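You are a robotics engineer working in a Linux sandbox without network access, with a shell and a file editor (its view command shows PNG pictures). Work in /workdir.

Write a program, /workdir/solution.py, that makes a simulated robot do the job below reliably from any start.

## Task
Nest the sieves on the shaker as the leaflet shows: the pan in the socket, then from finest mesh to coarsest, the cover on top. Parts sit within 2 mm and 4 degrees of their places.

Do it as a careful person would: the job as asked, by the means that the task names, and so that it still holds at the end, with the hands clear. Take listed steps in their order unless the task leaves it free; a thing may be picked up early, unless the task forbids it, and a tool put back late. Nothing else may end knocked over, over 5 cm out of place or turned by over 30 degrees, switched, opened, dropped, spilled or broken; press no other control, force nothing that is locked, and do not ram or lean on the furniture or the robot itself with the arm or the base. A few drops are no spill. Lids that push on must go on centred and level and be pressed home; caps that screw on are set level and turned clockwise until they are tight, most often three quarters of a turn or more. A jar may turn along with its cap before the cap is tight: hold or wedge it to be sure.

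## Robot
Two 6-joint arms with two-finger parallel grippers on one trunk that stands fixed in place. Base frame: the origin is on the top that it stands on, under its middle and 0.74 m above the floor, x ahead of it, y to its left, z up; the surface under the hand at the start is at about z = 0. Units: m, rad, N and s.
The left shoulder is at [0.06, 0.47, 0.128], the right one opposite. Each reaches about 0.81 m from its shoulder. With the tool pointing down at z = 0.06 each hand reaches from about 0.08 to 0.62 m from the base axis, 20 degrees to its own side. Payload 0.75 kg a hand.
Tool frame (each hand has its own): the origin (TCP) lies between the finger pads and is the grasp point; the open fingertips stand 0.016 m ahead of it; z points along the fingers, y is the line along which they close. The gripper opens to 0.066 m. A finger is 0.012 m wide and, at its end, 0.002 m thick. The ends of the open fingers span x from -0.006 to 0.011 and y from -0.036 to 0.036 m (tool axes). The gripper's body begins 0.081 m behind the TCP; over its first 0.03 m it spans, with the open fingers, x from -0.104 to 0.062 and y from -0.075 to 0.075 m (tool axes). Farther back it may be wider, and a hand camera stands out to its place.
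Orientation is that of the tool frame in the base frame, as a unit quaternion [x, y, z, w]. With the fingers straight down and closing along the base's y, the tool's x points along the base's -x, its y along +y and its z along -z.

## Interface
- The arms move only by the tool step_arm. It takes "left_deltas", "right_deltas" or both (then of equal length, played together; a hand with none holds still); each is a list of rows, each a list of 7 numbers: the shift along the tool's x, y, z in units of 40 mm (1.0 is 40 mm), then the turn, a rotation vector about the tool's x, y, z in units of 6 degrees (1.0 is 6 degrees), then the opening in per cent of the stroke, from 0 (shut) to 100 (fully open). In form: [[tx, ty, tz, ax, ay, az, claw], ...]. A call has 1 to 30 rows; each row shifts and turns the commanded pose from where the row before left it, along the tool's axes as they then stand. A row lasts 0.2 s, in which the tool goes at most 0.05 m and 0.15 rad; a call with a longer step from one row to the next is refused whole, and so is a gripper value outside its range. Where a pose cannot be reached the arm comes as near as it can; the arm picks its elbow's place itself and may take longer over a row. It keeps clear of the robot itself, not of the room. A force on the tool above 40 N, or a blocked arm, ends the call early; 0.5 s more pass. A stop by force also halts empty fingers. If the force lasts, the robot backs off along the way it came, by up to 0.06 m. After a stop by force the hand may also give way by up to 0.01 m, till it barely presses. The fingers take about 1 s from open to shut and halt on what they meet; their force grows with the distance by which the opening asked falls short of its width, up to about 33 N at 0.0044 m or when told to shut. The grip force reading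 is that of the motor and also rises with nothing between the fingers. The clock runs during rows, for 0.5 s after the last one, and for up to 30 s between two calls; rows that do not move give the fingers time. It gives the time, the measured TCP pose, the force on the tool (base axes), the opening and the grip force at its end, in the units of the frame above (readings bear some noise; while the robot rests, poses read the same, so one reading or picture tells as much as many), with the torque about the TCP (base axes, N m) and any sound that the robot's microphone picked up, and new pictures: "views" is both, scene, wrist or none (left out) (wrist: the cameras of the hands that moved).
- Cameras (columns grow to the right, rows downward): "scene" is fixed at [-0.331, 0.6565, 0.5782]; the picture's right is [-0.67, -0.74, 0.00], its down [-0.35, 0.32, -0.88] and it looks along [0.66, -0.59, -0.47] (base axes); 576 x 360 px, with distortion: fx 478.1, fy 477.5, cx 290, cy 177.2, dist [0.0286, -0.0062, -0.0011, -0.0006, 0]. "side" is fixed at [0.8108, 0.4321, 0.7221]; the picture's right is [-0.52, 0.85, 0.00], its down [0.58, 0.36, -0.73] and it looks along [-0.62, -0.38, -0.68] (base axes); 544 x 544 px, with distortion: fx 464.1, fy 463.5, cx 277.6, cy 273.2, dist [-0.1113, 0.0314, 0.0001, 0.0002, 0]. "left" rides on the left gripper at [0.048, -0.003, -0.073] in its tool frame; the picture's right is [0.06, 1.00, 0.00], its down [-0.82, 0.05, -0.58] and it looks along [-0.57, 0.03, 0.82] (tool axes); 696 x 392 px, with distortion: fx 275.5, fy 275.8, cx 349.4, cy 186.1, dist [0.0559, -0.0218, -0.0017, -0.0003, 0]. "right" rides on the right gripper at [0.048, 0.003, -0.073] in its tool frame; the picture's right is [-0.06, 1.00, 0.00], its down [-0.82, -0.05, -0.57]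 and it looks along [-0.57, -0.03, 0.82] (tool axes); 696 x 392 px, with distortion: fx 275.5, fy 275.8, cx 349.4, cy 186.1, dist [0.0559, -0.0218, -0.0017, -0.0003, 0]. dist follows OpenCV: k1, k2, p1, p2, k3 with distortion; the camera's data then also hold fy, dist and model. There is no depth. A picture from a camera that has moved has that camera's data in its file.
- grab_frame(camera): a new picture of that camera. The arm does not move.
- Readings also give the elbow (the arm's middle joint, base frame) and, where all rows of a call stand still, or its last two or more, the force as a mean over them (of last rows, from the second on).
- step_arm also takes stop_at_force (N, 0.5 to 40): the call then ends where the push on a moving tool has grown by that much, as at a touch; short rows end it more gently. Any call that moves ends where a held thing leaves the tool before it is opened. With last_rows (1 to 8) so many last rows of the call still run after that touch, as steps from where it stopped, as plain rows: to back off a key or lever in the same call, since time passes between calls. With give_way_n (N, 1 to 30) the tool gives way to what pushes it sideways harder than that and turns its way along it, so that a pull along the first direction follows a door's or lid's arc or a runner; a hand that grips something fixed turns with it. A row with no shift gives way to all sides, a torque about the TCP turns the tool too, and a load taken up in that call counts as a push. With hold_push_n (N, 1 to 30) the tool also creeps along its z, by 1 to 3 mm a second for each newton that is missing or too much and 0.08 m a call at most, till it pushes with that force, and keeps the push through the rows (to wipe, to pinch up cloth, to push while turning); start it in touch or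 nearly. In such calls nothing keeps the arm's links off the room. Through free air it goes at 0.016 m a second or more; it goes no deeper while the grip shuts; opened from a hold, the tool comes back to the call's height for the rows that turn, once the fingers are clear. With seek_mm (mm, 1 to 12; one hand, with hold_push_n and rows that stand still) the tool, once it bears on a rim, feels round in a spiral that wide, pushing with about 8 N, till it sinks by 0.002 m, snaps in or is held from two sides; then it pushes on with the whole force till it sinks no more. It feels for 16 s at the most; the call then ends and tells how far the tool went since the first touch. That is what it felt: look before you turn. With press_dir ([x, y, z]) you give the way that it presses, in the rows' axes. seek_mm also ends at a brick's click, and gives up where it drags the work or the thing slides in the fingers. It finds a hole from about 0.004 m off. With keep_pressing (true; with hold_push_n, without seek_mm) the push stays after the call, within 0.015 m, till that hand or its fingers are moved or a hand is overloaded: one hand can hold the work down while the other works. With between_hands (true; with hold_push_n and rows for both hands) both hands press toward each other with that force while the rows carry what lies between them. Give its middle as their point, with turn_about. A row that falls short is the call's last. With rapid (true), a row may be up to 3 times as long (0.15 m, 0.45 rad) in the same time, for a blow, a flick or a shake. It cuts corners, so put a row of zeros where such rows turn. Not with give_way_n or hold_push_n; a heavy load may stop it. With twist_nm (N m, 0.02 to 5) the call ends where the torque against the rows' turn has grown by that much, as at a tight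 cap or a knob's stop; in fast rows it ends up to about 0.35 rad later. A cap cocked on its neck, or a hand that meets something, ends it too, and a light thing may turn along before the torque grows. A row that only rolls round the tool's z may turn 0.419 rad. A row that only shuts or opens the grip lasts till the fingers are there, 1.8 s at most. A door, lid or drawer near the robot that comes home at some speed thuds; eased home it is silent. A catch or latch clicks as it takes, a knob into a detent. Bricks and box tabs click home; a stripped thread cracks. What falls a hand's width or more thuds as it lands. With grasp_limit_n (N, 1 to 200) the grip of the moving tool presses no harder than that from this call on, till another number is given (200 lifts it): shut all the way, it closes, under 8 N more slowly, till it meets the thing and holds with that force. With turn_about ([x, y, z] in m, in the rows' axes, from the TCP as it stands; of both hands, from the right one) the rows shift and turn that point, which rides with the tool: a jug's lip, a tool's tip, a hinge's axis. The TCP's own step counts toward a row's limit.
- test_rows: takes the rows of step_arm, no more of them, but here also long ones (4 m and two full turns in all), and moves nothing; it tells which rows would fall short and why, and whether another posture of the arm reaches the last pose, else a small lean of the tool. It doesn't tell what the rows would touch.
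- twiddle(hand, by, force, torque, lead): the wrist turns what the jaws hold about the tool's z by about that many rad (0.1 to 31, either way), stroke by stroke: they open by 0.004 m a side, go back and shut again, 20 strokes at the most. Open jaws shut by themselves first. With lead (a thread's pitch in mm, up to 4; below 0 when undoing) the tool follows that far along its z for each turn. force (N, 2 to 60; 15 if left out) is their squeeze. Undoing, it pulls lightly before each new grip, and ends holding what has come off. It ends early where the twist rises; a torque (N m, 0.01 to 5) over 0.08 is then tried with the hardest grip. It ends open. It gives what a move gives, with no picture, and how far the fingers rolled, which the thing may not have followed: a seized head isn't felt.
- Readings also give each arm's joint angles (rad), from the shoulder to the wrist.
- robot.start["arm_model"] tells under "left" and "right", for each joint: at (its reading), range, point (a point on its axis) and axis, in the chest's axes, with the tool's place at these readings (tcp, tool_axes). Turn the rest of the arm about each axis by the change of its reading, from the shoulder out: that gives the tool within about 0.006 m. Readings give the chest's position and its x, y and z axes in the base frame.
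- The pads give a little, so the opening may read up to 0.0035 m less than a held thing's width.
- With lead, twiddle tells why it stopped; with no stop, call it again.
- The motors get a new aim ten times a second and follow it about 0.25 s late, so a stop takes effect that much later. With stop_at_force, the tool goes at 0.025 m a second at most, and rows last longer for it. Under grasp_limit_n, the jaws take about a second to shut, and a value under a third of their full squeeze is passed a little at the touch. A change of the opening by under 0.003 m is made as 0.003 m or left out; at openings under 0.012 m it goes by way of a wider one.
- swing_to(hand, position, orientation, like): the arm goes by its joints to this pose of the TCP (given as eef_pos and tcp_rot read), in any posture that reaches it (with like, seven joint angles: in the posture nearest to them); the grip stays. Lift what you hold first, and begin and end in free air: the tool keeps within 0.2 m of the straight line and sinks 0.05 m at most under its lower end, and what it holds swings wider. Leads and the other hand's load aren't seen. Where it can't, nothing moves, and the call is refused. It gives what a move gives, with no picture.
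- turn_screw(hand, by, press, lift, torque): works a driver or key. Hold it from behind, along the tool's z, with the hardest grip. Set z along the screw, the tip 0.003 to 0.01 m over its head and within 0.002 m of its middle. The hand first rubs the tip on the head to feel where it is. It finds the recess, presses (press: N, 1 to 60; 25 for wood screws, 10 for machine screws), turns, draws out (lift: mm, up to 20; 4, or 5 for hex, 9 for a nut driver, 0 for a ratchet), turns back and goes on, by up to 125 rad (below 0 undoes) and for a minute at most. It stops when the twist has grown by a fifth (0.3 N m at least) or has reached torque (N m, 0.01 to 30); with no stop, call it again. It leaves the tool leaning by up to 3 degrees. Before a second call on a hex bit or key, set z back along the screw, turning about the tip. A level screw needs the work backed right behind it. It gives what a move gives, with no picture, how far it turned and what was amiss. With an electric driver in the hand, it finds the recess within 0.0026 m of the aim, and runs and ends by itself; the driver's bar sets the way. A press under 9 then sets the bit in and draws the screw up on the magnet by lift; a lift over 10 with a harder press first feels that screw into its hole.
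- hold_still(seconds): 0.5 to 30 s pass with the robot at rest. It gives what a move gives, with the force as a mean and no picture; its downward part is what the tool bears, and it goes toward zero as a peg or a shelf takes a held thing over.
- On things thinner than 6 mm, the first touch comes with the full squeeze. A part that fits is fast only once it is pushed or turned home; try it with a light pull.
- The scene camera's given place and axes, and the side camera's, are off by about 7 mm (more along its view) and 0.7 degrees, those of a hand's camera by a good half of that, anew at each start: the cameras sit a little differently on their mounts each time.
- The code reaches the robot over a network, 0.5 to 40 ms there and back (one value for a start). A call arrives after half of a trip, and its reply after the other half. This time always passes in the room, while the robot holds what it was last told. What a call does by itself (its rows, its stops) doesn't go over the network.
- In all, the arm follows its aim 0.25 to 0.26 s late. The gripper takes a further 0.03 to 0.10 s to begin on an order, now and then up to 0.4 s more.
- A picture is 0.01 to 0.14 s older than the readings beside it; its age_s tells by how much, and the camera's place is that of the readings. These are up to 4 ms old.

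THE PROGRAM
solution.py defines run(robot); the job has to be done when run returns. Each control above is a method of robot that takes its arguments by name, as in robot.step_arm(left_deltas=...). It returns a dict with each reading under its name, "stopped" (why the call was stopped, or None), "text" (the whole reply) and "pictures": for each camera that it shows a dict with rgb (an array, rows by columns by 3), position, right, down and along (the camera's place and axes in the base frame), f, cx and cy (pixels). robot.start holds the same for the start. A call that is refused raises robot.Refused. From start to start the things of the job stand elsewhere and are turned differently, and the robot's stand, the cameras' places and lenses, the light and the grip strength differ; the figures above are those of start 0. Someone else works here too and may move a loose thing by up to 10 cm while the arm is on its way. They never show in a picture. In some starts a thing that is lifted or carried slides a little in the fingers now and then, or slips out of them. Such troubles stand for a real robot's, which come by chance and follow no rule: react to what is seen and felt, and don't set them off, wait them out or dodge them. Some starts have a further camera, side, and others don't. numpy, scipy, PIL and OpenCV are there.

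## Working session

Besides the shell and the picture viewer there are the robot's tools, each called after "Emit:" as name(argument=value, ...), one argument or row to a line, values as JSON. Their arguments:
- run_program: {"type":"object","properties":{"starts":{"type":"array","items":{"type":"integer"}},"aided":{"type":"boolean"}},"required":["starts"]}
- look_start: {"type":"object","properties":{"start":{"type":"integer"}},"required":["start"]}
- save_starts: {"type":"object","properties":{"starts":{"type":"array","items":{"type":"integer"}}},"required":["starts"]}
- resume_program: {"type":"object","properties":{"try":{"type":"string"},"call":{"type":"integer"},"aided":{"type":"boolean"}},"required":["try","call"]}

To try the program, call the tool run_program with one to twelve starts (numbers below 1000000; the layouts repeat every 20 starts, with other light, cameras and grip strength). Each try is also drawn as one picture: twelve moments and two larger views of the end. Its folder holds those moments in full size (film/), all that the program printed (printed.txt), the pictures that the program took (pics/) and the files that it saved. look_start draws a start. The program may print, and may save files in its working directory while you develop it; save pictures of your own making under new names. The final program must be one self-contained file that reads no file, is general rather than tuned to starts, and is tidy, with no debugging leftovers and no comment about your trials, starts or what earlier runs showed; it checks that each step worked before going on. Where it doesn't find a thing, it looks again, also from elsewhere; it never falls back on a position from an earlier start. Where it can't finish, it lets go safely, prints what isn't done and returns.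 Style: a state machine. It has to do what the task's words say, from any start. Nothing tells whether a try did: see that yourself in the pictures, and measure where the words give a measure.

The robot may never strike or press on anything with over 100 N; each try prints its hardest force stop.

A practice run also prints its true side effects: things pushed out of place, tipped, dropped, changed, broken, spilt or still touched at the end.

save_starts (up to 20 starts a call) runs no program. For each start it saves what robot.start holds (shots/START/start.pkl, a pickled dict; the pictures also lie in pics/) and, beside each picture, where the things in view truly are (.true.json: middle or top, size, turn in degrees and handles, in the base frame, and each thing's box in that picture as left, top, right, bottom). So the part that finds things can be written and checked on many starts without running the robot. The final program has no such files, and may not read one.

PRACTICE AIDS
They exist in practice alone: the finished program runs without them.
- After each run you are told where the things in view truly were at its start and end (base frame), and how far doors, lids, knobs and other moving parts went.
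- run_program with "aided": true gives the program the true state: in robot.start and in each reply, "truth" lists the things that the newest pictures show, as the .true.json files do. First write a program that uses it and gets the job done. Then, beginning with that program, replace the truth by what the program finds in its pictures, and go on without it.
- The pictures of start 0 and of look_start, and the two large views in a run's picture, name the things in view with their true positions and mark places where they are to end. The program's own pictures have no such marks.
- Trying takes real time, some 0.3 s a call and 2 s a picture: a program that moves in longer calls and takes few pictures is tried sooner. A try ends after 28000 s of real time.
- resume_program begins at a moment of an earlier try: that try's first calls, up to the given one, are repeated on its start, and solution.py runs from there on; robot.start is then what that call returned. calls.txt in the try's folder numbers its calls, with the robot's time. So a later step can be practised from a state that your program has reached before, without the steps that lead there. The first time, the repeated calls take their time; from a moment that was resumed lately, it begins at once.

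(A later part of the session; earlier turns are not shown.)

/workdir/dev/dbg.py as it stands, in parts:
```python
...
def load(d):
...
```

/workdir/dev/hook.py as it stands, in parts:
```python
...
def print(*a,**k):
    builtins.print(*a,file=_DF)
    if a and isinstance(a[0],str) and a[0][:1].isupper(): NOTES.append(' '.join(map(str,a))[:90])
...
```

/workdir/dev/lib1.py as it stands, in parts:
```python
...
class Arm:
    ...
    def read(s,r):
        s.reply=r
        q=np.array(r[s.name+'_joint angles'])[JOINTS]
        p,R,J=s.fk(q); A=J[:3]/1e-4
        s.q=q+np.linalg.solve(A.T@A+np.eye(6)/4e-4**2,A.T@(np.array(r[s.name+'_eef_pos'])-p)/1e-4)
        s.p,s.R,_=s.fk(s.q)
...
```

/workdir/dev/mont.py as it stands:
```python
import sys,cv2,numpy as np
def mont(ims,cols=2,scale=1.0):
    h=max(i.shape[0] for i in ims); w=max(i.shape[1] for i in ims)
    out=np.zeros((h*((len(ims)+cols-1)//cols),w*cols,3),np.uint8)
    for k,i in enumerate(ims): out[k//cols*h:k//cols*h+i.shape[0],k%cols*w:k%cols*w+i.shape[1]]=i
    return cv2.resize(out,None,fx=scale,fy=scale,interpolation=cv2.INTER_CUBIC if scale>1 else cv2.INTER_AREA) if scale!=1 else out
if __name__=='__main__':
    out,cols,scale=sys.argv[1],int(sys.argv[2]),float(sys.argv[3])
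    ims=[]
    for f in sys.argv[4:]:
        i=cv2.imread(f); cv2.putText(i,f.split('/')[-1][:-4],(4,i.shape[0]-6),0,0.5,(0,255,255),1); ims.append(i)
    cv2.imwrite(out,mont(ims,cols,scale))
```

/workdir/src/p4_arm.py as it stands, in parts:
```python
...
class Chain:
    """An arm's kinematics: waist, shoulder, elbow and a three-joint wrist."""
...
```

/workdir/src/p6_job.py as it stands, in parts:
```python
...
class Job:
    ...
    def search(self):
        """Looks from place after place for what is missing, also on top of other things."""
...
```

Emit:
run_program(
  starts=[13,30,31,16,25,20,22,23,26,35,37,39],
  aided=true,
)

```text
start 13: the program ran to its end; ended at 504 s after 355 calls; force stops 0; side effects: none; picture: runs/015_start13/film.png
truly, at the start (base frame, m): sieve shaker middle [0.279, -0.044, 0.042], turned 89.0 degrees; receiver pan middle [0.182, -0.335, 0.023], turned -56.0 degrees; purple test sieve middle [0.391, 0.153, 0.021], turned -17.0 degrees; blue test sieve middle [0.386, -0.248, 0.024], turned -130.0 degrees; green test sieve middle [0.232, 0.309, 0.026], turned -87.0 degrees; yellow test sieve middle [0.29, -0.211, 0.026], turned -14.0 degrees; orange test sieve middle [0.351, 0.323, 0.026], turned 162.0 degrees; red test sieve middle [0.27, 0.221, 0.026], turned -169.0 degrees; black test sieve middle [0.365, -0.352, 0.022], turned -105.0 degrees; sieve cover middle [0.3, 0.136, 0.024], turned 0.0 degrees; wide sieve board middle [0.279, 0.223, 0.005], turned -87.0 degrees; sieve nest leaflet middle [0.561, 0.246, 0.133], turned -89.0 degrees; short sieve board middle [0.288, -0.256, 0.005], turned -95.0 degrees
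truly, at the end (base frame, m): sieve shaker middle [0.279, -0.044, 0.042], turned 89.0 degrees; receiver pan middle [0.175, -0.335, 0.022], turned -54.0 degrees; purple test sieve middle [0.391, 0.153, 0.021], turned -17.0 degrees; blue test sieve middle [0.386, -0.248, 0.024], turned -130.0 degrees; green test sieve middle [0.232, 0.309, 0.026], turned -87.0 degrees; yellow test sieve middle [0.29, -0.211, 0.026], turned -14.0 degrees; orange test sieve middle [0.351, 0.323, 0.026], turned 162.0 degrees; red test sieve middle [0.27, 0.221, 0.026], turned -169.0 degrees; black test sieve middle [0.365, -0.352, 0.022], turned -105.0 degrees; sieve cover middle [0.3, 0.136, 0.024], turned 0.0 degrees; short sieve board middle [0.288, -0.256, 0.005], turned -95.0 degrees; wide sieve board middle [0.279, 0.223, 0.005], turned -87.0 degrees; sieve nest leaflet middle [0.561, 0.246, 0.133], turned -89.0 degrees
END level 0 pics 61 cpu 76 {'lost': 12, 'set_down': 9, 'recover': 3, 'withdraw': 3, 'search': 3, 'inspect': 7} ['A move ended early: stopped in row 1 (right hand): the held thing left the tool; the comma', 'The pan part has left the fingers.', 'A move ended early: stopped in row 1 (right hand): the held thing left the tool; the comma', 'The pan part has left the fingers.', 'A move ended early: stopped in row 8 (right hand): the held thing left the tool; the comma', 'The pan part has left the fingers.', 'Not nested: pan, purple, blue, green, yellow, orange, red, black, cover'] gauges None

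start 30: the program ran to its end; ended at 614 s after 511 calls; force stops 0; side effects: none; picture: runs/015_start30/film.png
truly, at the start (base frame, m): sieve shaker middle [0.345, -0.092, 0.042], turned -95.0 degrees; receiver pan middle [0.282, -0.376, 0.026], turned 82.0 degrees; purple test sieve middle [0.378, 0.18, 0.026], turned -74.0 degrees; blue test sieve middle [0.431, -0.242, 0.023], turned 122.0 degrees; green test sieve middle [0.263, 0.231, 0.026], turned -60.0 degrees; yellow test sieve middle [0.25, -0.236, 0.026], turned -49.0 degrees; orange test sieve middle [0.39, 0.077, 0.026], turned -88.0 degrees; red test sieve middle [0.397, 0.265, 0.026], turned -160.0 degrees; black test sieve middle [0.369, -0.357, 0.026], turned 22.0 degrees; sieve cover middle [0.287, 0.082, 0.024], turned -155.0 degrees; wide sieve board middle [0.344, 0.163, 0.005], turned -88.0 degrees; sieve nest leaflet middle [0.572, 0.148, 0.133], turned -87.0 degrees; short sieve board middle [0.33, -0.3, 0.005], turned -90.0 degrees
truly, at the end (base frame, m): sieve shaker middle [0.345, -0.092, 0.042], turned -95.0 degrees; receiver pan middle [0.346, -0.092, 0.088], turned 124.0 degrees; purple test sieve middle [0.346, -0.092, 0.112], turned -125.0 degrees; blue test sieve middle [0.346, -0.092, 0.136], turned 151.0 degrees; green test sieve middle [0.346, -0.092, 0.16], turned -47.0 degrees; yellow test sieve middle [0.346, -0.092, 0.184], turned -49.0 degrees; orange test sieve middle [0.346, -0.092, 0.208], turned -74.0 degrees; red test sieve middle [0.345, -0.092, 0.232], turned -164.0 degrees; black test sieve middle [0.345, -0.092, 0.256], turned 77.0 degrees; sieve cover middle [0.346, -0.092, 0.278], turned -131.0 degrees; short sieve board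 middle [0.328, -0.301, 0.005], turned -90.0 degrees; wide sieve board middle [0.344, 0.163, 0.005], turned -88.0 degrees; sieve nest leaflet middle [0.572, 0.148, 0.133], turned -87.0 degrees
END level 9 pics 97 cpu 63 {'search': 1, 'retry': 1} [] gauges [1.0, 0.6, 0.6, 0.6, 0.3, 0.1, 1.0, 0.5]

start 31: the program ran to its end; ended at 1071 s after 880 calls; force stops 0; side effects: none; picture: runs/015_start31/film.png
truly, at the start (base frame, m): sieve shaker middle [0.34, -0.039, 0.042], turned 106.0 degrees; receiver pan middle [0.283, -0.333, 0.026], turned -179.0 degrees; purple test sieve middle [0.39, 0.249, 0.026], turned 31.0 degrees; blue test sieve middle [0.349, -0.207, 0.026], turned 0.0 degrees; green test sieve middle [0.229, 0.289, 0.023], turned -97.0 degrees; yellow test sieve middle [0.257, -0.253, 0.026], turned 84.0 degrees; orange test sieve middle [0.409, 0.115, 0.026], turned 47.0 degrees; red test sieve middle [0.287, 0.21, 0.026], turned -90.0 degrees; black test sieve middle [0.378, -0.305, 0.026], turned -94.0 degrees; sieve cover middle [0.287, 0.122, 0.024], turned -90.0 degrees; wide sieve board middle [0.33, 0.21, 0.005], turned -90.0 degrees; sieve nest leaflet middle [0.581, 0.259, 0.133], turned -92.0 degrees; short sieve board middle [0.338, -0.257, 0.005], turned -94.0 degrees
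truly, at the end (base frame, m): sieve shaker middle [0.34, -0.039, 0.042], turned 106.0 degrees; receiver pan middle [0.339, -0.039, 0.088], turned -170.0 degrees; purple test sieve middle [0.339, -0.04, 0.112], turned 22.0 degrees; blue test sieve middle [0.34, -0.04, 0.136], turned 14.0 degrees; green test sieve middle [0.34, -0.04, 0.16], turned -169.0 degrees; yellow test sieve middle [0.341, -0.041, 0.184], turned 93.0 degrees; orange test sieve middle [0.341, -0.041, 0.208], turned 53.0 degrees; red test sieve middle [0.341, -0.042, 0.232], turned -69.0 degrees; black test sieve middle [0.341, -0.044, 0.256], turned -99.0 degrees; sieve cover middle [0.341, -0.044, 0.278], turned -46.0 degrees; short sieve board middle [0.338, -0.257, 0.005], turned -94.0 degrees; wide sieve board middle [0.33, 0.21, 0.005], turned -90.0 degrees; sieve nest leaflet middle [0.581, 0.259, 0.133], turned -92.0 degrees
END level 9 pics 169 cpu 96 {'search': 2, 'retry': 3, 'recover': 1, 'lost': 1, 'withdraw': 2} ['A move ended early: stopped in row 1 (left hand): the held thing left the tool; the comman', 'The purple part has left the fingers.'] gauges [0.7, 0.6, 0.5, 0.3, 0.9, 0.5, 2.0, 0.5, 3.6, 4.0, 4.3, 4.6, 4.4, 4.7]

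start 16: the program ran to its end; ended at 935 s after 743 calls; force stops 0; side effects: none; picture: runs/015_start16/film.png
truly, at the start (base frame, m): sieve shaker middle [0.236, -0.05, 0.042], turned -172.0 degrees; receiver pan middle [0.101, -0.291, 0.026], turned -84.0 degrees; purple test sieve middle [0.288, 0.254, 0.021], turned 71.0 degrees; blue test sieve middle [0.278, -0.192, 0.024], turned 42.0 degrees; green test sieve middle [0.137, 0.298, 0.026], turned -90.0 degrees; yellow test sieve middle [0.137, -0.205, 0.026], turned -90.0 degrees; orange test sieve middle [0.288, 0.117, 0.021], turned -60.0 degrees; red test sieve middle [0.137, 0.21, 0.026], turned -90.0 degrees; black test sieve middle [0.264, -0.323, 0.026], turned -124.0 degrees; sieve cover middle [0.137, 0.122, 0.024], turned -90.0 degrees; sieve nest leaflet middle [0.445, 0.191, 0.133], turned -91.0 degrees; wide sieve board middle [0.18, 0.21, 0.005], turned -90.0 degrees; short sieve board middle [0.18, -0.25, 0.005], turned -90.0 degrees
truly, at the end (base frame, m): sieve shaker middle [0.236, -0.05, 0.042], turned -172.0 degrees; receiver pan middle [0.236, -0.05, 0.088], turned -110.0 degrees; purple test sieve middle [0.235, -0.049, 0.112], turned 27.0 degrees; blue test sieve middle [0.318, 0.066, 0.016], turned 79.0 degrees; green test sieve middle [0.197, 0.054, 0.028], turned -93.0 degrees; yellow test sieve middle [0.167, 0.054, 0.029], turned 90.0 degrees; orange test sieve middle [0.142, 0.055, 0.029], turned 89.0 degrees; red test sieve middle [0.114, 0.055, 0.028], turned 66.0 degrees; black test sieve middle [-0.031, 0.121, 0.016], turned 131.0 degrees; sieve cover middle [0.134, 0.123, 0.024], turned -87.0 degrees; short sieve board middle [0.18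, -0.25, 0.005], turned -90.0 degrees; wide sieve board middle [0.18, 0.213, 0.005], turned -90.0 degrees; sieve nest leaflet middle [0.446, 0.191, 0.133], turned -91.0 degrees; folded orange t-shirt middle [0.265, -0.774, 0.029], turned -89.0 degrees
END level 8 pics 135 cpu 86 {'withdraw': 1, 'set_down': 7, 'inspect': 7} ['Not nested: cover'] gauges [1.2, 0.3, 0.5, 0.6, 0.3, 0.3, 1.5]

start 25: the program ran to its end; ended at 779 s after 630 calls; force stops 0; side effects: none; picture: runs/015_start25/film.png
truly, at the start (base frame, m): sieve shaker middle [0.35, -0.09, 0.042], turned -90.0 degrees; receiver pan middle [0.255, -0.346, 0.026], turned 142.0 degrees; purple test sieve middle [0.441, 0.16, 0.021], turned 177.0 degrees; blue test sieve middle [0.409, -0.264, 0.026], turned 53.0 degrees; green test sieve middle [0.27, 0.229, 0.026], turned -99.0 degrees; yellow test sieve middle [0.255, -0.231, 0.026], turned -149.0 degrees; orange test sieve middle [0.354, 0.141, 0.026], turned -1.0 degrees; red test sieve middle [0.372, 0.262, 0.026], turned 28.0 degrees; black test sieve middle [0.424, -0.389, 0.023], turned -86.0 degrees; sieve cover middle [0.266, 0.093, 0.024], turned 50.0 degrees; wide sieve board middle [0.33, 0.16, 0.005], turned -90.0 degrees; sieve nest leaflet middle [0.59, 0.226, 0.133], turned -88.0 degrees; short sieve board middle [0.333, -0.308, 0.005], turned -94.0 degrees
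truly, at the end (base frame, m): sieve shaker middle [0.35, -0.09, 0.042], turned -90.0 degrees; receiver pan middle [0.35, -0.091, 0.088], turned 166.0 degrees; purple test sieve middle [0.35, -0.091, 0.112], turned 148.0 degrees; blue test sieve middle [0.351, -0.091, 0.136], turned 73.0 degrees; green test sieve middle [0.351, -0.09, 0.16], turned -92.0 degrees; yellow test sieve middle [0.351, -0.089, 0.184], turned -147.0 degrees; orange test sieve middle [0.35, -0.09, 0.208], turned -13.0 degrees; red test sieve middle [0.351, -0.09, 0.232], turned 29.0 degrees; black test sieve middle [0.351, -0.09, 0.256], turned -45.0 degrees; sieve cover middle [0.351, -0.09, 0.278], turned 32.0 degrees; short sieve board middle [0.332, -0.308, 0.005], turned -94.0 degrees; wide sieve board middle [0.33, 0.16, 0.005], turned -90.0 degrees; sieve nest leaflet middle [0.59, 0.226, 0.133], turned -88.0 degrees
END level 9 pics 119 cpu 71 {'search': 1, 'set_down': 2, 'inspect': 2} [] gauges [0.2, 0.7, 2.4, 1.0, 0.8, 1.1, 0.4, 0.3, 1.0]

start 20: the program ran to its end; ended at 785 s after 689 calls; force stops 0; side effects: none; picture: runs/015_start20/film.png
truly, at the start (base frame, m): sieve shaker middle [0.289, -0.052, 0.042], turned -93.0 degrees; receiver pan middle [0.192, -0.315, 0.026], turned -58.0 degrees; purple test sieve middle [0.301, 0.202, 0.026], turned 176.0 degrees; blue test sieve middle [0.34, -0.178, 0.026], turned 6.0 degrees; green test sieve middle [0.211, 0.205, 0.026], turned -144.0 degrees; yellow test sieve middle [0.237, -0.205, 0.026], turned -90.0 degrees; orange test sieve middle [0.175, 0.322, 0.022], turned -109.0 degrees; red test sieve middle [0.349, 0.308, 0.026], turned 0.0 degrees; black test sieve middle [0.29, -0.358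, 0.022], turned 42.0 degrees; sieve cover middle [0.237, 0.122, 0.024], turned -90.0 degrees; wide sieve board middle [0.28, 0.21, 0.005], turned -90.0 degrees; sieve nest leaflet middle [0.529, 0.206, 0.133], turned -95.0 degrees; short sieve board middle [0.28, -0.25, 0.005], turned -90.0 degrees
truly, at the end (base frame, m): sieve shaker middle [0.289, -0.052, 0.042], turned -93.0 degrees; receiver pan middle [0.289, -0.052, 0.088], turned -44.0 degrees; purple test sieve middle [0.29, -0.052, 0.112], turned 136.0 degrees; blue test sieve middle [0.29, -0.052, 0.136], turned -30.0 degrees; green test sieve middle [0.289, -0.052, 0.16], turned -121.0 degrees; yellow test sieve middle [0.289, -0.051, 0.184], turned -86.0 degrees; orange test sieve middle [0.289, -0.051, 0.208], turned -13.0 degrees; red test sieve middle [0.29, -0.051, 0.232], turned -9.0 degrees; black test sieve middle [0.291, -0.05, 0.256], turned 53.0 degrees; sieve cover middle [0.291, -0.051, 0.278], turned -51.0 degrees; short sieve board middle [0.28, -0.25, 0.005], turned -90.0 degrees; wide sieve board middle [0.28, 0.21, 0.005], turned -90.0 degrees; sieve nest leaflet middle [0.529, 0.206, 0.133], turned -95.0 degrees
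END level 9 pics 122 cpu 67 {'retry': 5, 'withdraw': 1} [] gauges [1.1, 0.8, 0.4, 0.5, 0.7, 0.7, 0.8, 3.1, 1.8]

start 22: the program ran to its end; ended at 781 s after 672 calls; force stops 0; side effects: none; picture: runs/015_start22/film.png
truly, at the start (base frame, m): sieve shaker middle [0.286, -0.077, 0.042], turned 5.0 degrees; receiver pan middle [0.287, -0.346, 0.026], turned -103.0 degrees; purple test sieve middle [0.436, 0.181, 0.022], turned -119.0 degrees; blue test sieve middle [0.421, -0.295, 0.026], turned -20.0 degrees; green test sieve middle [0.396, 0.272, 0.026], turned 166.0 degrees; yellow test sieve middle [0.337, -0.276, 0.026], turned 7.0 degrees; orange test sieve middle [0.434, 0.086, 0.022], turned -147.0 degrees; red test sieve middle [0.281, 0.112, 0.026], turned -96.0 degrees; black test sieve middle [0.37, -0.365, 0.026], turned -103.0 degrees; sieve cover middle [0.3, 0.274, 0.024], turned -147.0 degrees; wide sieve board middle [0.33, 0.16, 0.005], turned -90.0 degrees; short sieve board middle [0.338, -0.312, 0.005], turned -103.0 degrees; sieve nest leaflet middle [0.609, 0.146, 0.133], turned -88.0 degrees
truly, at the end (base frame, m): sieve shaker middle [0.286, -0.077, 0.042], turned 5.0 degrees; receiver pan middle [0.287, -0.078, 0.088], turned -76.0 degrees; purple test sieve middle [0.287, -0.078, 0.112], turned -165.0 degrees; blue test sieve middle [0.286, -0.077, 0.136], turned 15.0 degrees; green test sieve middle [0.286, -0.077, 0.16], turned 145.0 degrees; yellow test sieve middle [0.287, -0.077, 0.184], turned 32.0 degrees; orange test sieve middle [0.287, -0.077, 0.208], turned -156.0 degrees; red test sieve middle [0.287, -0.077, 0.232], turned -97.0 degrees; black test sieve middle [0.287, -0.078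, 0.256], turned -61.0 degrees; sieve cover middle [0.287, -0.077, 0.278], turned -146.0 degrees; short sieve board middle [0.338, -0.312, 0.005], turned -103.0 degrees; wide sieve board middle [0.329, 0.16, 0.005], turned -90.0 degrees
END level 9 pics 122 cpu 70 {'retry': 2, 'withdraw': 2, 'set_down': 3, 'inspect': 2, 'recover': 1, 'lost': 1, 'search': 1} ['A move ended early: stopped in row 11 (left hand): the held thing left the tool; the comma', 'The orange part has left the fingers.'] gauges [1.2, 0.1, 0.5, 0.5, 0.9, 0.2, 0.9, 0.4]

start 23: the program ran to its end; ended at 420 s after 252 calls; force stops 0; side effects: none; picture: runs/015_start23/film.png
truly, at the start (base frame, m): sieve shaker middle [0.293, -0.103, 0.042], turned -88.0 degrees; receiver pan middle [0.243, -0.387, 0.026], turned -81.0 degrees; purple test sieve middle [0.367, 0.242, 0.026], turned -151.0 degrees; blue test sieve middle [0.32, -0.24, 0.026], turned 171.0 degrees; green test sieve middle [0.174, 0.249, 0.022], turned 114.0 degrees; yellow test sieve middle [0.208, -0.251, 0.026], turned -90.0 degrees; orange test sieve middle [0.364, 0.074, 0.026], turned -115.0 degrees; red test sieve middle [0.237, 0.16, 0.026], turned -90.0 degrees; black test sieve middle [0.334, -0.364, 0.026], turned -166.0 degrees; sieve cover middle [0.255, 0.069, 0.024], turned 149.0 degrees; wide sieve board middle [0.28, 0.16, 0.005], turned -90.0 degrees; sieve nest leaflet middle [0.564, 0.162, 0.133], turned -91.0 degrees; short sieve board middle [0.28, -0.3, 0.005], turned -90.0 degrees
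truly, at the end (base frame, m): sieve shaker middle [0.293, -0.103, 0.042], turned -88.0 degrees; receiver pan middle [0.294, -0.104, 0.088], turned -48.0 degrees; purple test sieve middle [0.294, -0.103, 0.112], turned -148.0 degrees; blue test sieve middle [0.294, -0.102, 0.136], turned 147.0 degrees; green test sieve middle [0.203, 0.089, 0.039], turned 155.0 degrees; yellow test sieve middle [0.208, -0.251, 0.026], turned -90.0 degrees; orange test sieve middle [0.364, 0.074, 0.026], turned -115.0 degrees; red test sieve middle [0.236, 0.16, 0.026], turned -86.0 degrees; black test sieve middle [0.334, -0.364, 0.026], turned -166.0 degrees; sieve cover middle [0.255, 0.069, 0.024], turned 149.0 degrees; short sieve board middle [0.28, -0.3, 0.005], turned -90.0 degrees; wide sieve board middle [0.28, 0.16, 0.005], turned -90.0 degrees; sieve nest leaflet middle [0.564, 0.162, 0.133], turned -91.0 degrees
END level 3 pics 59 cpu 119 {'recover': 2, 'lost': 2, 'withdraw': 2, 'search': 2} ['A move ended early: stopped in row 6 (left hand): the held thing left the tool; the comman', 'The green part has left the fingers.', 'A move ended early: stopped in row 16 (left hand): the held thing left the tool; the comma', 'The green part has left the fingers.', 'Not nested: green, yellow, orange, red, black, cover'] gauges [1.0, 1.2]

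start 26: the program ran to its end; ended at 588 s after 477 calls; force stops 0; side effects: none; picture: runs/015_start26/film.png
truly, at the start (base frame, m): sieve shaker middle [0.242, -0.041, 0.042], turned 105.0 degrees; receiver pan middle [0.211, -0.324, 0.026], turned 0.0 degrees; purple test sieve middle [0.394, 0.167, 0.017], turned -4.0 degrees; blue test sieve middle [0.323, -0.23, 0.026], turned -86.0 degrees; green test sieve middle [0.184, 0.284, 0.024], turned -135.0 degrees; yellow test sieve middle [0.181, -0.236, 0.023], turned -12.0 degrees; orange test sieve middle [0.319, 0.131, 0.026], turned -92.0 degrees; red test sieve middle [0.351, 0.3, 0.026], turned 34.0 degrees; black test sieve middle [0.329, -0.319, 0.026], turned -86.0 degrees; sieve cover middle [0.217, 0.159, 0.024], turned -104.0 degrees; wide sieve board middle [0.279, 0.221, 0.005], turned -92.0 degrees; short sieve board middle [0.283, -0.277, 0.005], turned -86.0 degrees; sieve nest leaflet middle [0.556, 0.203, 0.133], turned -87.0 degrees
truly, at the end (base frame, m): sieve shaker middle [0.242, -0.041, 0.042], turned 105.0 degrees; receiver pan middle [0.242, -0.041, 0.088], turned 24.0 degrees; purple test sieve middle [0.242, -0.041, 0.112], turned -62.0 degrees; blue test sieve middle [0.242, -0.041, 0.136], turned -62.0 degrees; green test sieve middle [0.242, -0.041, 0.16], turned -70.0 degrees; yellow test sieve middle [0.242, -0.04, 0.184], turned 13.0 degrees; orange test sieve middle [0.242, -0.04, 0.208], turned -130.0 degrees; red test sieve middle [0.243, -0.041, 0.232], turned 23.0 degrees; black test sieve middle [0.242, -0.04, 0.256], turned -68.0 degrees; sieve cover middle [0.242, -0.04, 0.278], turned -104.0 degrees; short sieve board middle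 [0.283, -0.277, 0.005], turned -86.0 degrees; wide sieve board middle [0.278, 0.221, 0.005], turned -92.0 degrees; sieve nest leaflet middle [0.556, 0.203, 0.133], turned -87.0 degrees
END level 9 pics 94 cpu 54 {} [] gauges [0.4, 0.2, 0.2, 0.3, 0.5, 1.3, 0.6, 0.4]

start 35: the program ran to its end; ended at 583 s after 468 calls; force stops 0; side effects: none; picture: runs/015_start35/film.png
truly, at the start (base frame, m): sieve shaker middle [0.335, -0.055, 0.042], turned -90.0 degrees; receiver pan middle [0.271, -0.321, 0.026], turned 168.0 degrees; purple test sieve middle [0.288, 0.206, 0.026], turned -161.0 degrees; blue test sieve middle [0.326, -0.215, 0.026], turned -18.0 degrees; green test sieve middle [0.321, 0.314, 0.026], turned -25.0 degrees; yellow test sieve middle [0.231, -0.185, 0.023], turned 113.0 degrees; orange test sieve middle [0.373, 0.122, 0.026], turned -90.0 degrees; red test sieve middle [0.404, 0.318, 0.026], turned -179.0 degrees; black test sieve middle [0.369, -0.327, 0.026], turned -73.0 degrees; sieve cover middle [0.287, 0.122, 0.024], turned -90.0 degrees; wide sieve board middle [0.33, 0.21, 0.005], turned -90.0 degrees; short sieve board middle [0.33, -0.25, 0.005], turned -90.0 degrees; sieve nest leaflet middle [0.593, 0.203, 0.133], turned -92.0 degrees
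truly, at the end (base frame, m): sieve shaker middle [0.335, -0.055, 0.042], turned -90.0 degrees; receiver pan middle [0.335, -0.055, 0.088], turned -170.0 degrees; purple test sieve middle [0.336, -0.054, 0.112], turned -145.0 degrees; blue test sieve middle [0.336, -0.055, 0.136], turned -7.0 degrees; green test sieve middle [0.336, -0.055, 0.16], turned -88.0 degrees; yellow test sieve middle [0.336, -0.055, 0.184], turned 109.0 degrees; orange test sieve middle [0.336, -0.055, 0.208], turned -135.0 degrees; red test sieve middle [0.336, -0.055, 0.232], turned 171.0 degrees; black test sieve middle [0.337, -0.055, 0.256], turned -21.0 degrees; sieve cover middle [0.337, -0.054, 0.278], turned -51.0 degrees; short sieve board middle [0.33, -0.25, 0.005], turned -90.0 degrees; wide sieve board middle [0.33, 0.21, 0.005], turned -90.0 degrees; sieve nest leaflet middle [0.593, 0.203, 0.133], turned -92.0 degrees
END level 9 pics 99 cpu 60 {'withdraw': 1, 'retry': 1} [] gauges [0.6, 0.5, 0.4, 0.8, 0.8, 0.8, 1.3, 0.8]

start 37: the program ran to its end; ended at 1156 s after 920 calls; force stops 0; side effects: sieveum on the floor; picture: runs/015_start37/film.png
truly, at the start (base frame, m): sieve shaker middle [0.28, -0.082, 0.042], turned -97.0 degrees; receiver pan middle [0.274, -0.406, 0.023], turned 76.0 degrees; purple test sieve middle [0.431, 0.187, 0.023], turned -44.0 degrees; blue test sieve middle [0.37, -0.254, 0.026], turned -91.0 degrees; green test sieve middle [0.221, 0.265, 0.021], turned -146.0 degrees; yellow test sieve middle [0.241, -0.229, 0.026], turned 118.0 degrees; orange test sieve middle [0.41, 0.08, 0.026], turned -66.0 degrees; red test sieve middle [0.322, 0.264, 0.026], turned -134.0 degrees; black test sieve middle [0.409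, -0.359, 0.026], turned -45.0 degrees; sieve cover middle [0.292, 0.124, 0.024], turned -127.0 degrees; short sieve board middle [0.327, -0.299, 0.005], turned -91.0 degrees; wide sieve board middle [0.331, 0.164, 0.005], turned -91.0 degrees; sieve nest leaflet middle [0.584, 0.19, 0.133], turned -89.0 degrees
truly, at the end (base frame, m): sieve shaker middle [0.28, -0.082, 0.042], turned -97.0 degrees; receiver pan middle [0.28, -0.082, 0.088], turned 102.0 degrees; purple test sieve middle [0.416, 0.02, 0.021], turned 82.0 degrees; blue test sieve middle [0.324, 0.032, 0.038], turned 34.0 degrees; green test sieve middle [0.312, 0.053, 0.038], turned -145.0 degrees; yellow test sieve middle [0.278, 0.067, 0.038], turned -129.0 degrees; orange test sieve middle [0.258, 0.081, 0.038], turned -129.0 degrees; red test sieve middle [0.239, 0.095, 0.038], turned -129.0 degrees; black test sieve middle [-0.896, -1.186, -0.711], turned -105.0 degrees; sieve cover middle [0.298, 0.136, 0.024], turned -128.0 degrees; short sieve board middle [0.327, -0.299, 0.005], turned -91.0 degrees; wide sieve board middle [0.331, 0.163, 0.005], turned -91.0 degrees; sieve nest leaflet middle [0.584, 0.19, 0.133], turned -89.0 degrees
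END level 8 pics 173 cpu 98 {'search': 1, 'withdraw': 3, 'set_down': 4, 'inspect': 4} ['Not nested: cover'] gauges [1.2, 0.4, 1.0, 0.5, 1.8, 2.2, 1.8, 2.1, 2.2, 2.9, 1.7, 1.1]

start 39: the program ran to its end; ended at 846 s after 691 calls; force stops 0; side effects: none; picture: runs/015_start39/film.png
truly, at the start (base frame, m): sieve shaker middle [0.234, -0.09, 0.042], turned 167.0 degrees; receiver pan middle [0.187, -0.345, 0.026], turned -90.0 degrees; purple test sieve middle [0.32, 0.12, 0.022], turned -112.0 degrees; blue test sieve middle [0.328, -0.243, 0.024], turned 20.0 degrees; green test sieve middle [0.194, 0.259, 0.026], turned -99.0 degrees; yellow test sieve middle [0.187, -0.255, 0.026], turned -90.0 degrees; orange test sieve middle [0.278, 0.241, 0.026], turned -83.0 degrees; red test sieve middle [0.18, 0.172, 0.026], turned -99.0 degrees; black test sieve middle [0.317, -0.388, 0.022], turned 140.0 degrees; sieve cover middle [0.166, 0.086, 0.024], turned -99.0 degrees; sieve nest leaflet middle [0.507, 0.135, 0.133], turned -88.0 degrees; wide sieve board middle [0.223, 0.166, 0.005], turned -99.0 degrees; short sieve board middle [0.23, -0.3, 0.005], turned -90.0 degrees
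truly, at the end (base frame, m): sieve shaker middle [0.234, -0.09, 0.042], turned 167.0 degrees; receiver pan middle [0.234, -0.09, 0.088], turned 22.0 degrees; purple test sieve middle [0.233, -0.09, 0.112], turned -143.0 degrees; blue test sieve middle [0.233, -0.091, 0.136], turned 53.0 degrees; green test sieve middle [0.232, -0.091, 0.16], turned -146.0 degrees; yellow test sieve middle [0.232, -0.091, 0.184], turned -86.0 degrees; orange test sieve middle [0.231, -0.092, 0.208], turned -83.0 degrees; red test sieve middle [0.231, -0.092, 0.232], turned -117.0 degrees; black test sieve middle [0.231, -0.092, 0.256], turned -155.0 degrees; sieve cover middle [0.231, -0.092, 0.278], turned -131.0 degrees; short sieve board middle [0.23, -0.3, 0.005], turned -90.0 degrees; wide sieve board middle [0.223, 0.166, 0.005], turned -99.0 degrees; sieve nest leaflet middle [0.507, 0.135, 0.133], turned -88.0 degrees
END level 9 pics 137 cpu 70 {'retry': 1} [] gauges [0.9, 0.7, 0.6, 0.7, 0.6, 0.4, 0.6, 2.8, 4.1, 4.3, 4.2, 3.3]
```

```bash
cd /workdir && awk '/^> choose cover/{c++} c>=1' runs/015_start16/debug.txt | cut -c1-150 | head -42; echo ------; awk '/^> choose cover/{c++} c>=1' runs/015_start37/debug.txt | grep -v nudge | cut -c1-150 | head -30
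```

```text
> choose cover left try 0
     travel 1 to [250. 380. 250.] short [ 1.9 -2.9 -1.2]
     travel 3 to [148.1  86.2 128.4] short [ 0.8  3.6 -4.6]
   scan pic 87 {'cover': 0.92} True
   grasp cost 0.0 lean 25 swerve 10 offsets [-0.6 -0.2  0.   2.   2.4  0.8]
> reach cover right try 1
     travel 1 to [133.5 117.4  94.5] short [  4.2   0.3 -16.2]
     nudge [ 0.   0.  14.2]  got [-2.2  1.   9.1] lag [  3. -37.   3.  11.  -5.  -3.] 
   fit#75 pic88 COVER m0.93 s0.95 d [-0.4  0.2  0.1] tilt [-0.   0.1] tool [14.2  3.  66. ]
     nudge [0. 0. 0.] [2.7 0.3 0.1] got [2.3 0.9 4.1] lag [ -0. -37.  16.  16. -10. -13.] 
     nudge [ 9.1  4.1 -0. ]  got [ 7.2  1.8 14.9] lag [ 5. -3.  2. 10. -7. -6.] 
     nudge [  1.9   2.3 -10. ]  got [ 2.8  2.7 -2.6] lag [  3.   5.  10.  14. -14. -10.] 
     nudge [ -0.9  -0.4 -10. ]  got [ 2.   0.  -6.4] lag [  2.   3.  25.  15. -18. -11.] 
     nudge [ -2.9  -0.4 -10. ]  got [ -3.   -0.3 -11.1] lag [  0.   2.  22.  20. -16. -18.] 
     nudge [ -0.  -0. -10.]  got [ 0.5 -0.  -8.7] lag [  1.   4.  22.  19. -15. -16.] 
     nudge [-0.  -0.  -7.8]  got [-0.1 -0.4 -8.3] lag [  1.   3.  23.  20. -18. -19.] 
     nudge [-0.  -0.  -3.3]  got [ 0.2 -0.  -3.4] lag [  1.   4.  20.  20. -14. -18.] 
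     nudge [-0.  -0.  -1.4]  got [ 0.3  0.3 -1.5] lag [  1.   3.  21.  19. -14. -17.] 
     nudge [-0.8 -0.  -1.2]  got [-1.  -0.1 -2.7] lag [  0.   1.  22.  21. -15. -20.] 
   fit#76 pic89 COVER m0.93 s0.91 d [ 0.1  0.1 -0.5] tilt [0.1 0. ] tool [19.3  0.5 36.5]
     nudge [ -0.   0. -10.]  got [-0.3 -0.  -8.3] lag [  0.   5.  19.  21. -14. -20.] 
     nudge [-0.   0.  -5.6]  got [ 0.5 -0.3 -6.2] lag [  1.   2.  25.  22. -19. -19.] 
     nudge [-0.   0.  -2.2]  got [-0.4  0.1 -1.9] lag [  0.   4.  22.  22. -18. -20.] 
     nudge [-0.   0.  -1.2]  got [ 0.  -0.1 -0.7] lag [  1.   4.  23.  22. -19. -20.] 
     nudge [-0.   0.  -1.2]  got [-0.   0.2 -1.8] lag [  0.   5.  18.  21. -12. -19.] 
> grip cover right try 1
     nudge [ 0.  0. 49.]  got [-4.9  0.2 27. ] lag [  2. -36.  -3.  12.  -2.  -7.] 
     nudge [ 0.  0. 22.]  got [ 0.9  0.7 20.8] lag [  2. -38.  -4.   7.   0.  -2.] 
   fit#77 pic90 COVER m0.89 s0.66 d [ 0.6 -0.   0.3] tilt [0.1 2.1] tool [10.3 -0.3 19.5]
   opening 0.0166
> carry cover right try 1
     travel 3 to [284.7 -89.6 327.3] short [-0.6 -3.5  8.9]
   fit#78 pic91 COVER m0.80 s0.66 d [-0. -0.  0.] tilt [-0.1 -0.9] tool [10.3 -0.3 19.4]
   fit#79 pic91 SIEVE m0.15 s0.63 d [-4.5  5.   4.6] tilt [ 0.2 -0.7] tool [20.5 76.7 58. ]
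> set_down cover right try 2
     travel 3 to [132.6 127.6  87.6] short [3.2 2.4 7.7]
     nudge [-2.8  2.8 -6. ]  got [ -3.4   0.4 -10.5] lag [ 6. -1. 11. 11. -4. -5.] 
     nudge [ 0.6  2.4 -6. ]  got [ 0.9  3.2 -1.5] lag [ 5.  7. 11.  7. -5. -3.] 
     nudge [-0.3 -0.8 -6. ]  got [-0.2 -0.  -6.1] lag [  3.   6.  13.  13.  -7. -10.] 
     nudge [-0.1 -0.8 -6. ]  got [ 0.1 -0.3 -6.4] lag [  1.   6.  11.  15.  -3. -13.] 
     nudge [ 0.  0. -6.]  got [-0.4 -0.1 -6. ] lag [  2.   7.  10.  14.  -5. -12.] 
     nudge [ 0.  0. -6.]  got [-0.3 -0.  -5.6] lag [  1.   9.   7.  19.  -4. -16.] 
------
> choose cover left try 0
     travel 1 to [250. 380. 250.] short [ 0.  -0.   4.6]
     travel 3 to [273.   74.4 124.9] short [-33.7  19.2  19.3]
   scan pic 135 {} True
   fit#124 pic135 COVER m0.09 s1.00 d [-2.2  3.7 -0.2] tilt [-0.2 -0.6] tool [ -6.9 -38.6 130.5]
   grasp cost 0.0 lean 25 swerve 8 offsets [ 1.   0.4  0.  -2.   0.9  3. ]
> search cover right try 1
     travel 3 to [ 250.  -380.1  250. ] short [-1.6 -3.7  6.2]
     travel 1 to [277.4 142.  244. ] short [-1.1  4.4  5.5]
   scan pic 136 {'cover': 0.87} True
> choose cover left try 2
     travel 1 to [250. 380. 250.] short [-0.1  0.4  3.9]
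     travel 2 to [280.7  91.1 122.7] short [ 3.7 -6.5  4.2]
   scan pic 137 {} True
   fit#125 pic137 COVER m0.72 s1.00 d [-0.  -2.1 -2.9] tilt [-0.1 -0.1] tool [-22.7  10.1 121.6]
   grasp cost 0.1 lean 30 swerve 0 offsets [ 1.   0.4  0.  -2.   0.9  3. ]
> reach cover right try 3
     travel 1 to [290.9 125.6  87.6] short [  2.9  -4.6 -20.2]
   fit#126 pic138 COVER m0.65 s1.00 d [-0.4 -0.1  0.1] tilt [-0.1 -0.2] tool [17.   5.3 65.5]
   fit#127 pic139 COVER m0.47 s1.00 d [-0.2 -0.1 -0.1] tilt [-0.2 -0.2] tool [20.7  0.7 35.1]
> withdraw cover right try 3
> choose cover right try 3
     travel 1 to [280.3  88.8 120.2] short [ 0.6 -1.6 -8.1]
   scan pic 140 {} True
   fit#128 pic140 COVER m0.73 s1.00 d [ 0.1  0.4 -0.4] tilt [-0.1 -0.2] tool [-26.7   5.6 107.1]
   grasp cost 0.8 lean 30 swerve -30 offsets [ 1.   0.4  0.  -2.   0.9  3. ]
> reach cover right try 4
     travel 1 to [285.2 129.7  87.3] short [ 3.1 -2.8  6.1]
   fit#129 pic141 COVER m0.70 s0.87 d [-0.2 -1.2 -0.4] tilt [-0.3 -0.1] tool [29.5  3.9 73.8]
   fit#130 pic142 COVER m0.47 s1.00 d [-0.4 -0.1  0.7] tilt [-0.2 -0. ] tool [21.3  0.6 35.8]
```

View /workdir/runs/015_start16/film.png

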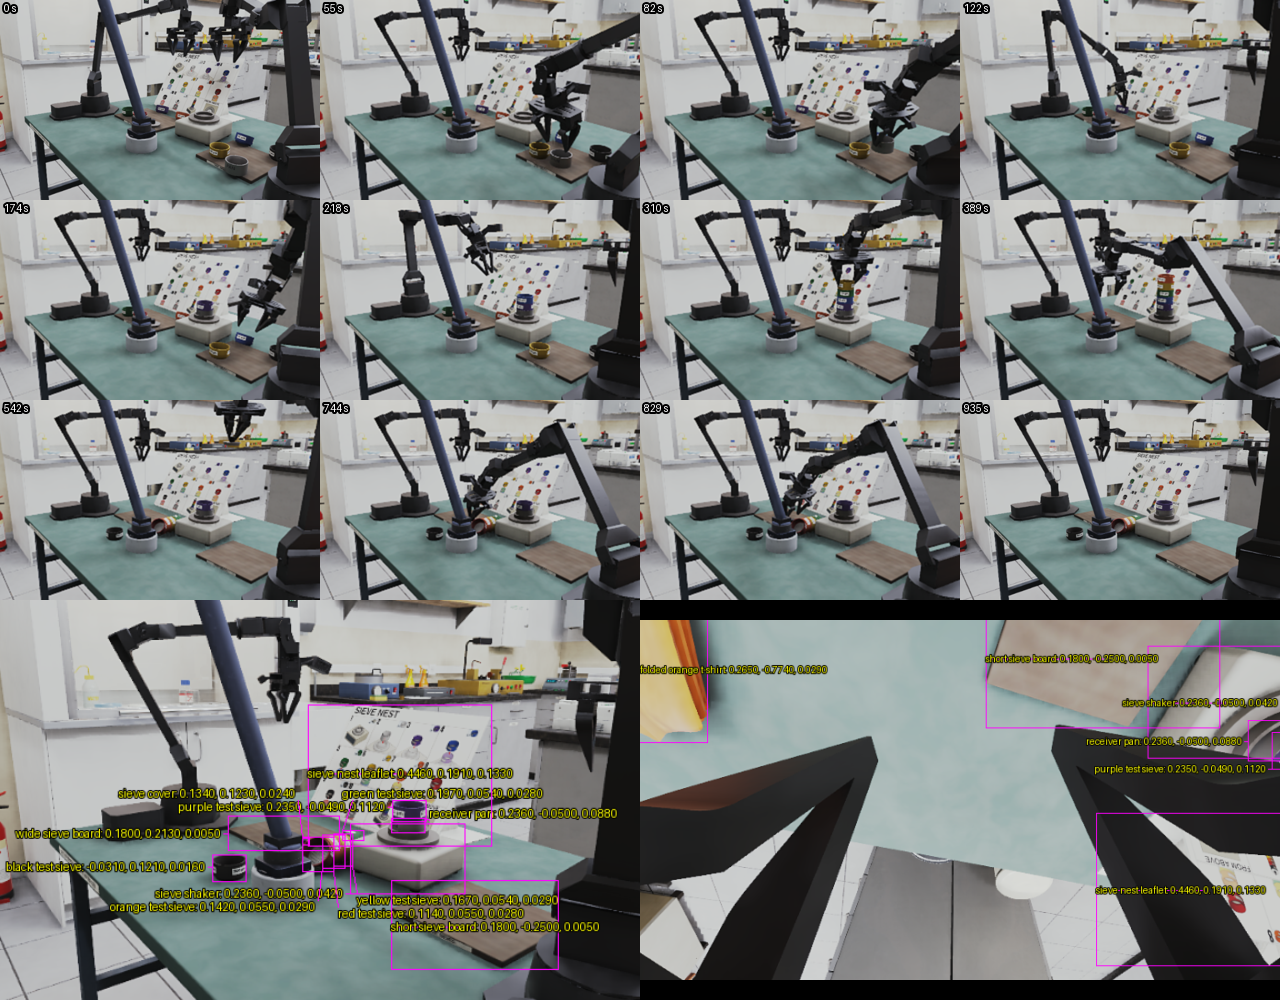

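```bash
cd /workdir && cat > dev/brief.py <<'EOF'
import sys,re
for run in sys.argv[1:]:
    out=[]; lean=''
    for line in open(run+'/debug.txt'):
        m=re.search(r'grasp cost ([\d.]+) lean (\d+) swerve (-?\d+)',line)
        if m: lean=m.group(2)+'/'+m.group(3)
        if line.startswith('> '):
            _,st,name,arm=line.split()[:4]
            if st=='reach': out.append('%s:%s%s'%(name[:3],arm[0],lean))
            if st in('retry','withdraw','lost','set_down','search','inspect'): out.append(st[:3].upper())
        m=re.search(r'gauge \w+ \[(.*?)\] true (.*)',line)
        if m: out.append('(%s)'%','.join(m.group(1).split()))
    print(run.split('start')[-1],' '.join(out))
EOF
python3 dev/brief.py runs/015_*; python3 - <<'EOF'
exec(open('/workdir/dev/dbg.py').read())
s=pickle.load(open('/workdir/shots/0/start.pkl','rb')); c=Chain(s,'right'); print(c.points-c.shoulder,c.lengths,c.wrist,c.limits,c.crooks)
EOF
```

```text
13 pan:r25/120 LOS SET LOS WIT SEA pan:r25/120 LOS SET INS pan:r20/120 LOS SET INS pan:r20/120 LOS SET INS pan:r25/120 LOS SET INS pan:r25/120 LOS SET INS pan:r20/120 LOS SET INS pan:r20/120 LOS SET INS pan:r20/120 LOS SET LOS WIT SEA pan:r25/120 LOS WIT SEA
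16 pan:r15/-90 WIT pan:r20/52 pur:l25/45 (0.3,-1.1) blu:r25/10 (0.3,-0.) gre:l25/87 (0.5,-0.) yel:r20/0 (-0.2,0.6) ora:l30/10 (0.2,0.1) red:r35/0 (-0.1,-0.3) bla:r20/0 (-1.3,-0.7) cov:r25/10 SET INS cov:r25/10 SET INS cov:r25/10 SET INS cov:r25/20 SET INS cov:r25/20 SET INS cov:r25/20 SET INS cov:r25/20 SET INS
20 pan:r15/0 RET RET pur:l25/35 (0.3,1.) blu:r25/50 (0.7,-0.4) gre:l30/-27 (0.3,0.3) yel:r20/0 (0.2,-0.5) ora:l35/-100 (-0.3,0.6) red:l40/4 (0.5,0.5) bla:r25/30 (-0.6,-0.5) cov:r25/0 WIT cov:r30/-50 RET RET RET (1.,2.9) cov:r30/-10 (1.2,1.4)
22 pan:r20/0 RET RET pur:l30/10 (0.6,-1.) blu:r20/0 (0.1,-0.) gre:l35/58 WIT gre:l30/13 (0.2,0.4) yel:r20/17 (0.3,0.4) ora:l40/20 SET INS ora:l40/20 SET INS ora:l40/30 SET LOS WIT SEA ora:r25/-3 (0.9,0.1) red:r25/-10 (0.2,-0.2) bla:r20/0 (0.3,0.9) cov:l50/-30 (-0.4,-0.1)
23 pan:r15/-17 pur:l35/-3 (1.,0.3) blu:r25/40 (0.7,1.) gre:l40/-50 LOS WIT SEA gre:l40/24 LOS WIT SEA
25 SEA pan:r20/0 pur:l40/10 (0.,0.2) blu:r25/28 (0.7,-0.1) gre:l45/-17 (0.7,-2.3) gre:r20/10 (0.4,-0.9) yel:r20/0 (0.6,-0.5) ora:r35/0 (0.5,1.) red:l50/-2 SET INS red:l50/58 SET INS red:l50/-2 (0.4,0.1) bla:r25/0 (0.2,0.2) cov:r30/0 (0.9,0.3)
26 pan:r15/15 pur:l20/30 (-0.2,-0.3) blu:r20/13 (-0.2,0.1) gre:l25/-74 (-0.1,0.2) yel:r15/15 (0.3,-0.2) ora:l30/20 (0.,0.5) red:l35/3 (0.6,1.2) bla:r25/20 (0.1,-0.6) cov:r30/-10 (0.,0.4)
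30 SEA pan:r25/-38 pur:l40/38 (0.3,-1.) blu:r25/0 RET (0.6,0.1) gre:l45/-20 (0.4,-0.5) yel:r20/31 (0.5,0.1) ora:r25/-20 (0.1,0.3) red:l50/-1 (0.1,-0.) bla:r25/-20 (-0.9,-0.5) cov:r30/-40 (0.5,-0.1)
31 SEA pan:r25/4 RET pur:l25/13 LOS WIT SEA pur:l25/3 (-0.7,-0.3) blu:r20/15 (0.6,0.2) gre:l30/69 (0.5,-0.) yel:r20/0 (0.2,-0.3) ora:l35/-20 RET (-0.5,-0.8) red:l40/-22 (0.5,-0.) bla:r30/-30 WIT bla:r35/30 (1.3,1.5) bla:r30/0 RET (-0.2,0.5) cov:r35/-50 (3.5,-0.5) cov:r35/0 (3.6,-1.8) cov:r35/0 (4.,-1.7) cov:r35/0 (2.6,-3.8) cov:r35/0 (1.7,-4.) cov:r35/0 (0.9,-4.6)
35 pan:r20/0 pur:l30/-22 (0.5,0.1) blu:r20/19 (0.2,0.5) gre:l35/23 (-0.4,0.1) yel:r25/5 WIT yel:r25/35 (0.3,-0.8) ora:l40/30 (-0.,0.7) red:l45/3 (-0.6,0.5) bla:r25/-20 (-0.1,-1.3) cov:r35/-50 RET (0.7,0.4)
37 pan:r20/20 pur:l30/10 (0.6,-1.) blu:r20/17 (0.3,0.3) gre:l35/33 (-0.3,-1.) yel:r20/36 (0.5,0.) ora:r30/19 (0.7,1.6) ora:r25/10 (1.7,1.4) ora:r25/0 (1.4,1.) ora:r25/0 (1.5,1.4) ora:r25/10 (1.8,1.4) ora:r25/30 (2.6,1.2) red:l45/-30 (1.7,0.1) bla:r20/0 (0.9,-0.6) SEA cov:r30/0 WIT cov:r30/-30 WIT cov:r25/20 WIT cov:l50/-30 SET INS cov:r25/0 SET INS cov:r25/0 SET INS cov:r25/0 SET INS
39 pan:r25/-105 pur:l30/10 (-0.2,-0.9) blu:r25/-10 (-0.4,0.5) gre:l35/40 (-0.2,-0.6) yel:r20/0 (0.4,0.6) ora:l40/-2 (-0.6,0.2) red:r30/0 (-0.2,0.4) bla:r25/-20 (-0.4,0.4) cov:r25/0 RET (-2.3,-1.6) cov:r25/0 (-3.,-2.8) cov:r25/10 (-2.8,-3.2) cov:r25/10 (-3.6,-2.1) cov:r25/0 (-2.9,-1.7)
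[[-0.    0.   -0.05]
 [ 0.    0.    0.  ]
 [ 0.06 -0.    0.3 ]
 [ 0.06 -0.    0.5 ]
 [ 0.06  0.    0.6 ]
 [ 0.06 -0.    0.7 ]] (np.float64(0.3058774616211486), np.float64(0.2999469342609395)) [-0.   0.  -0.2] [[-3.05 -1.82  0.03 -3.05 -1.83 -3.05]
 [ 3.05  1.22  3.11  3.05  2.2   3.05]] (np.float64(0.19604054667436868), np.float64(-0.00032622265608254575))
```

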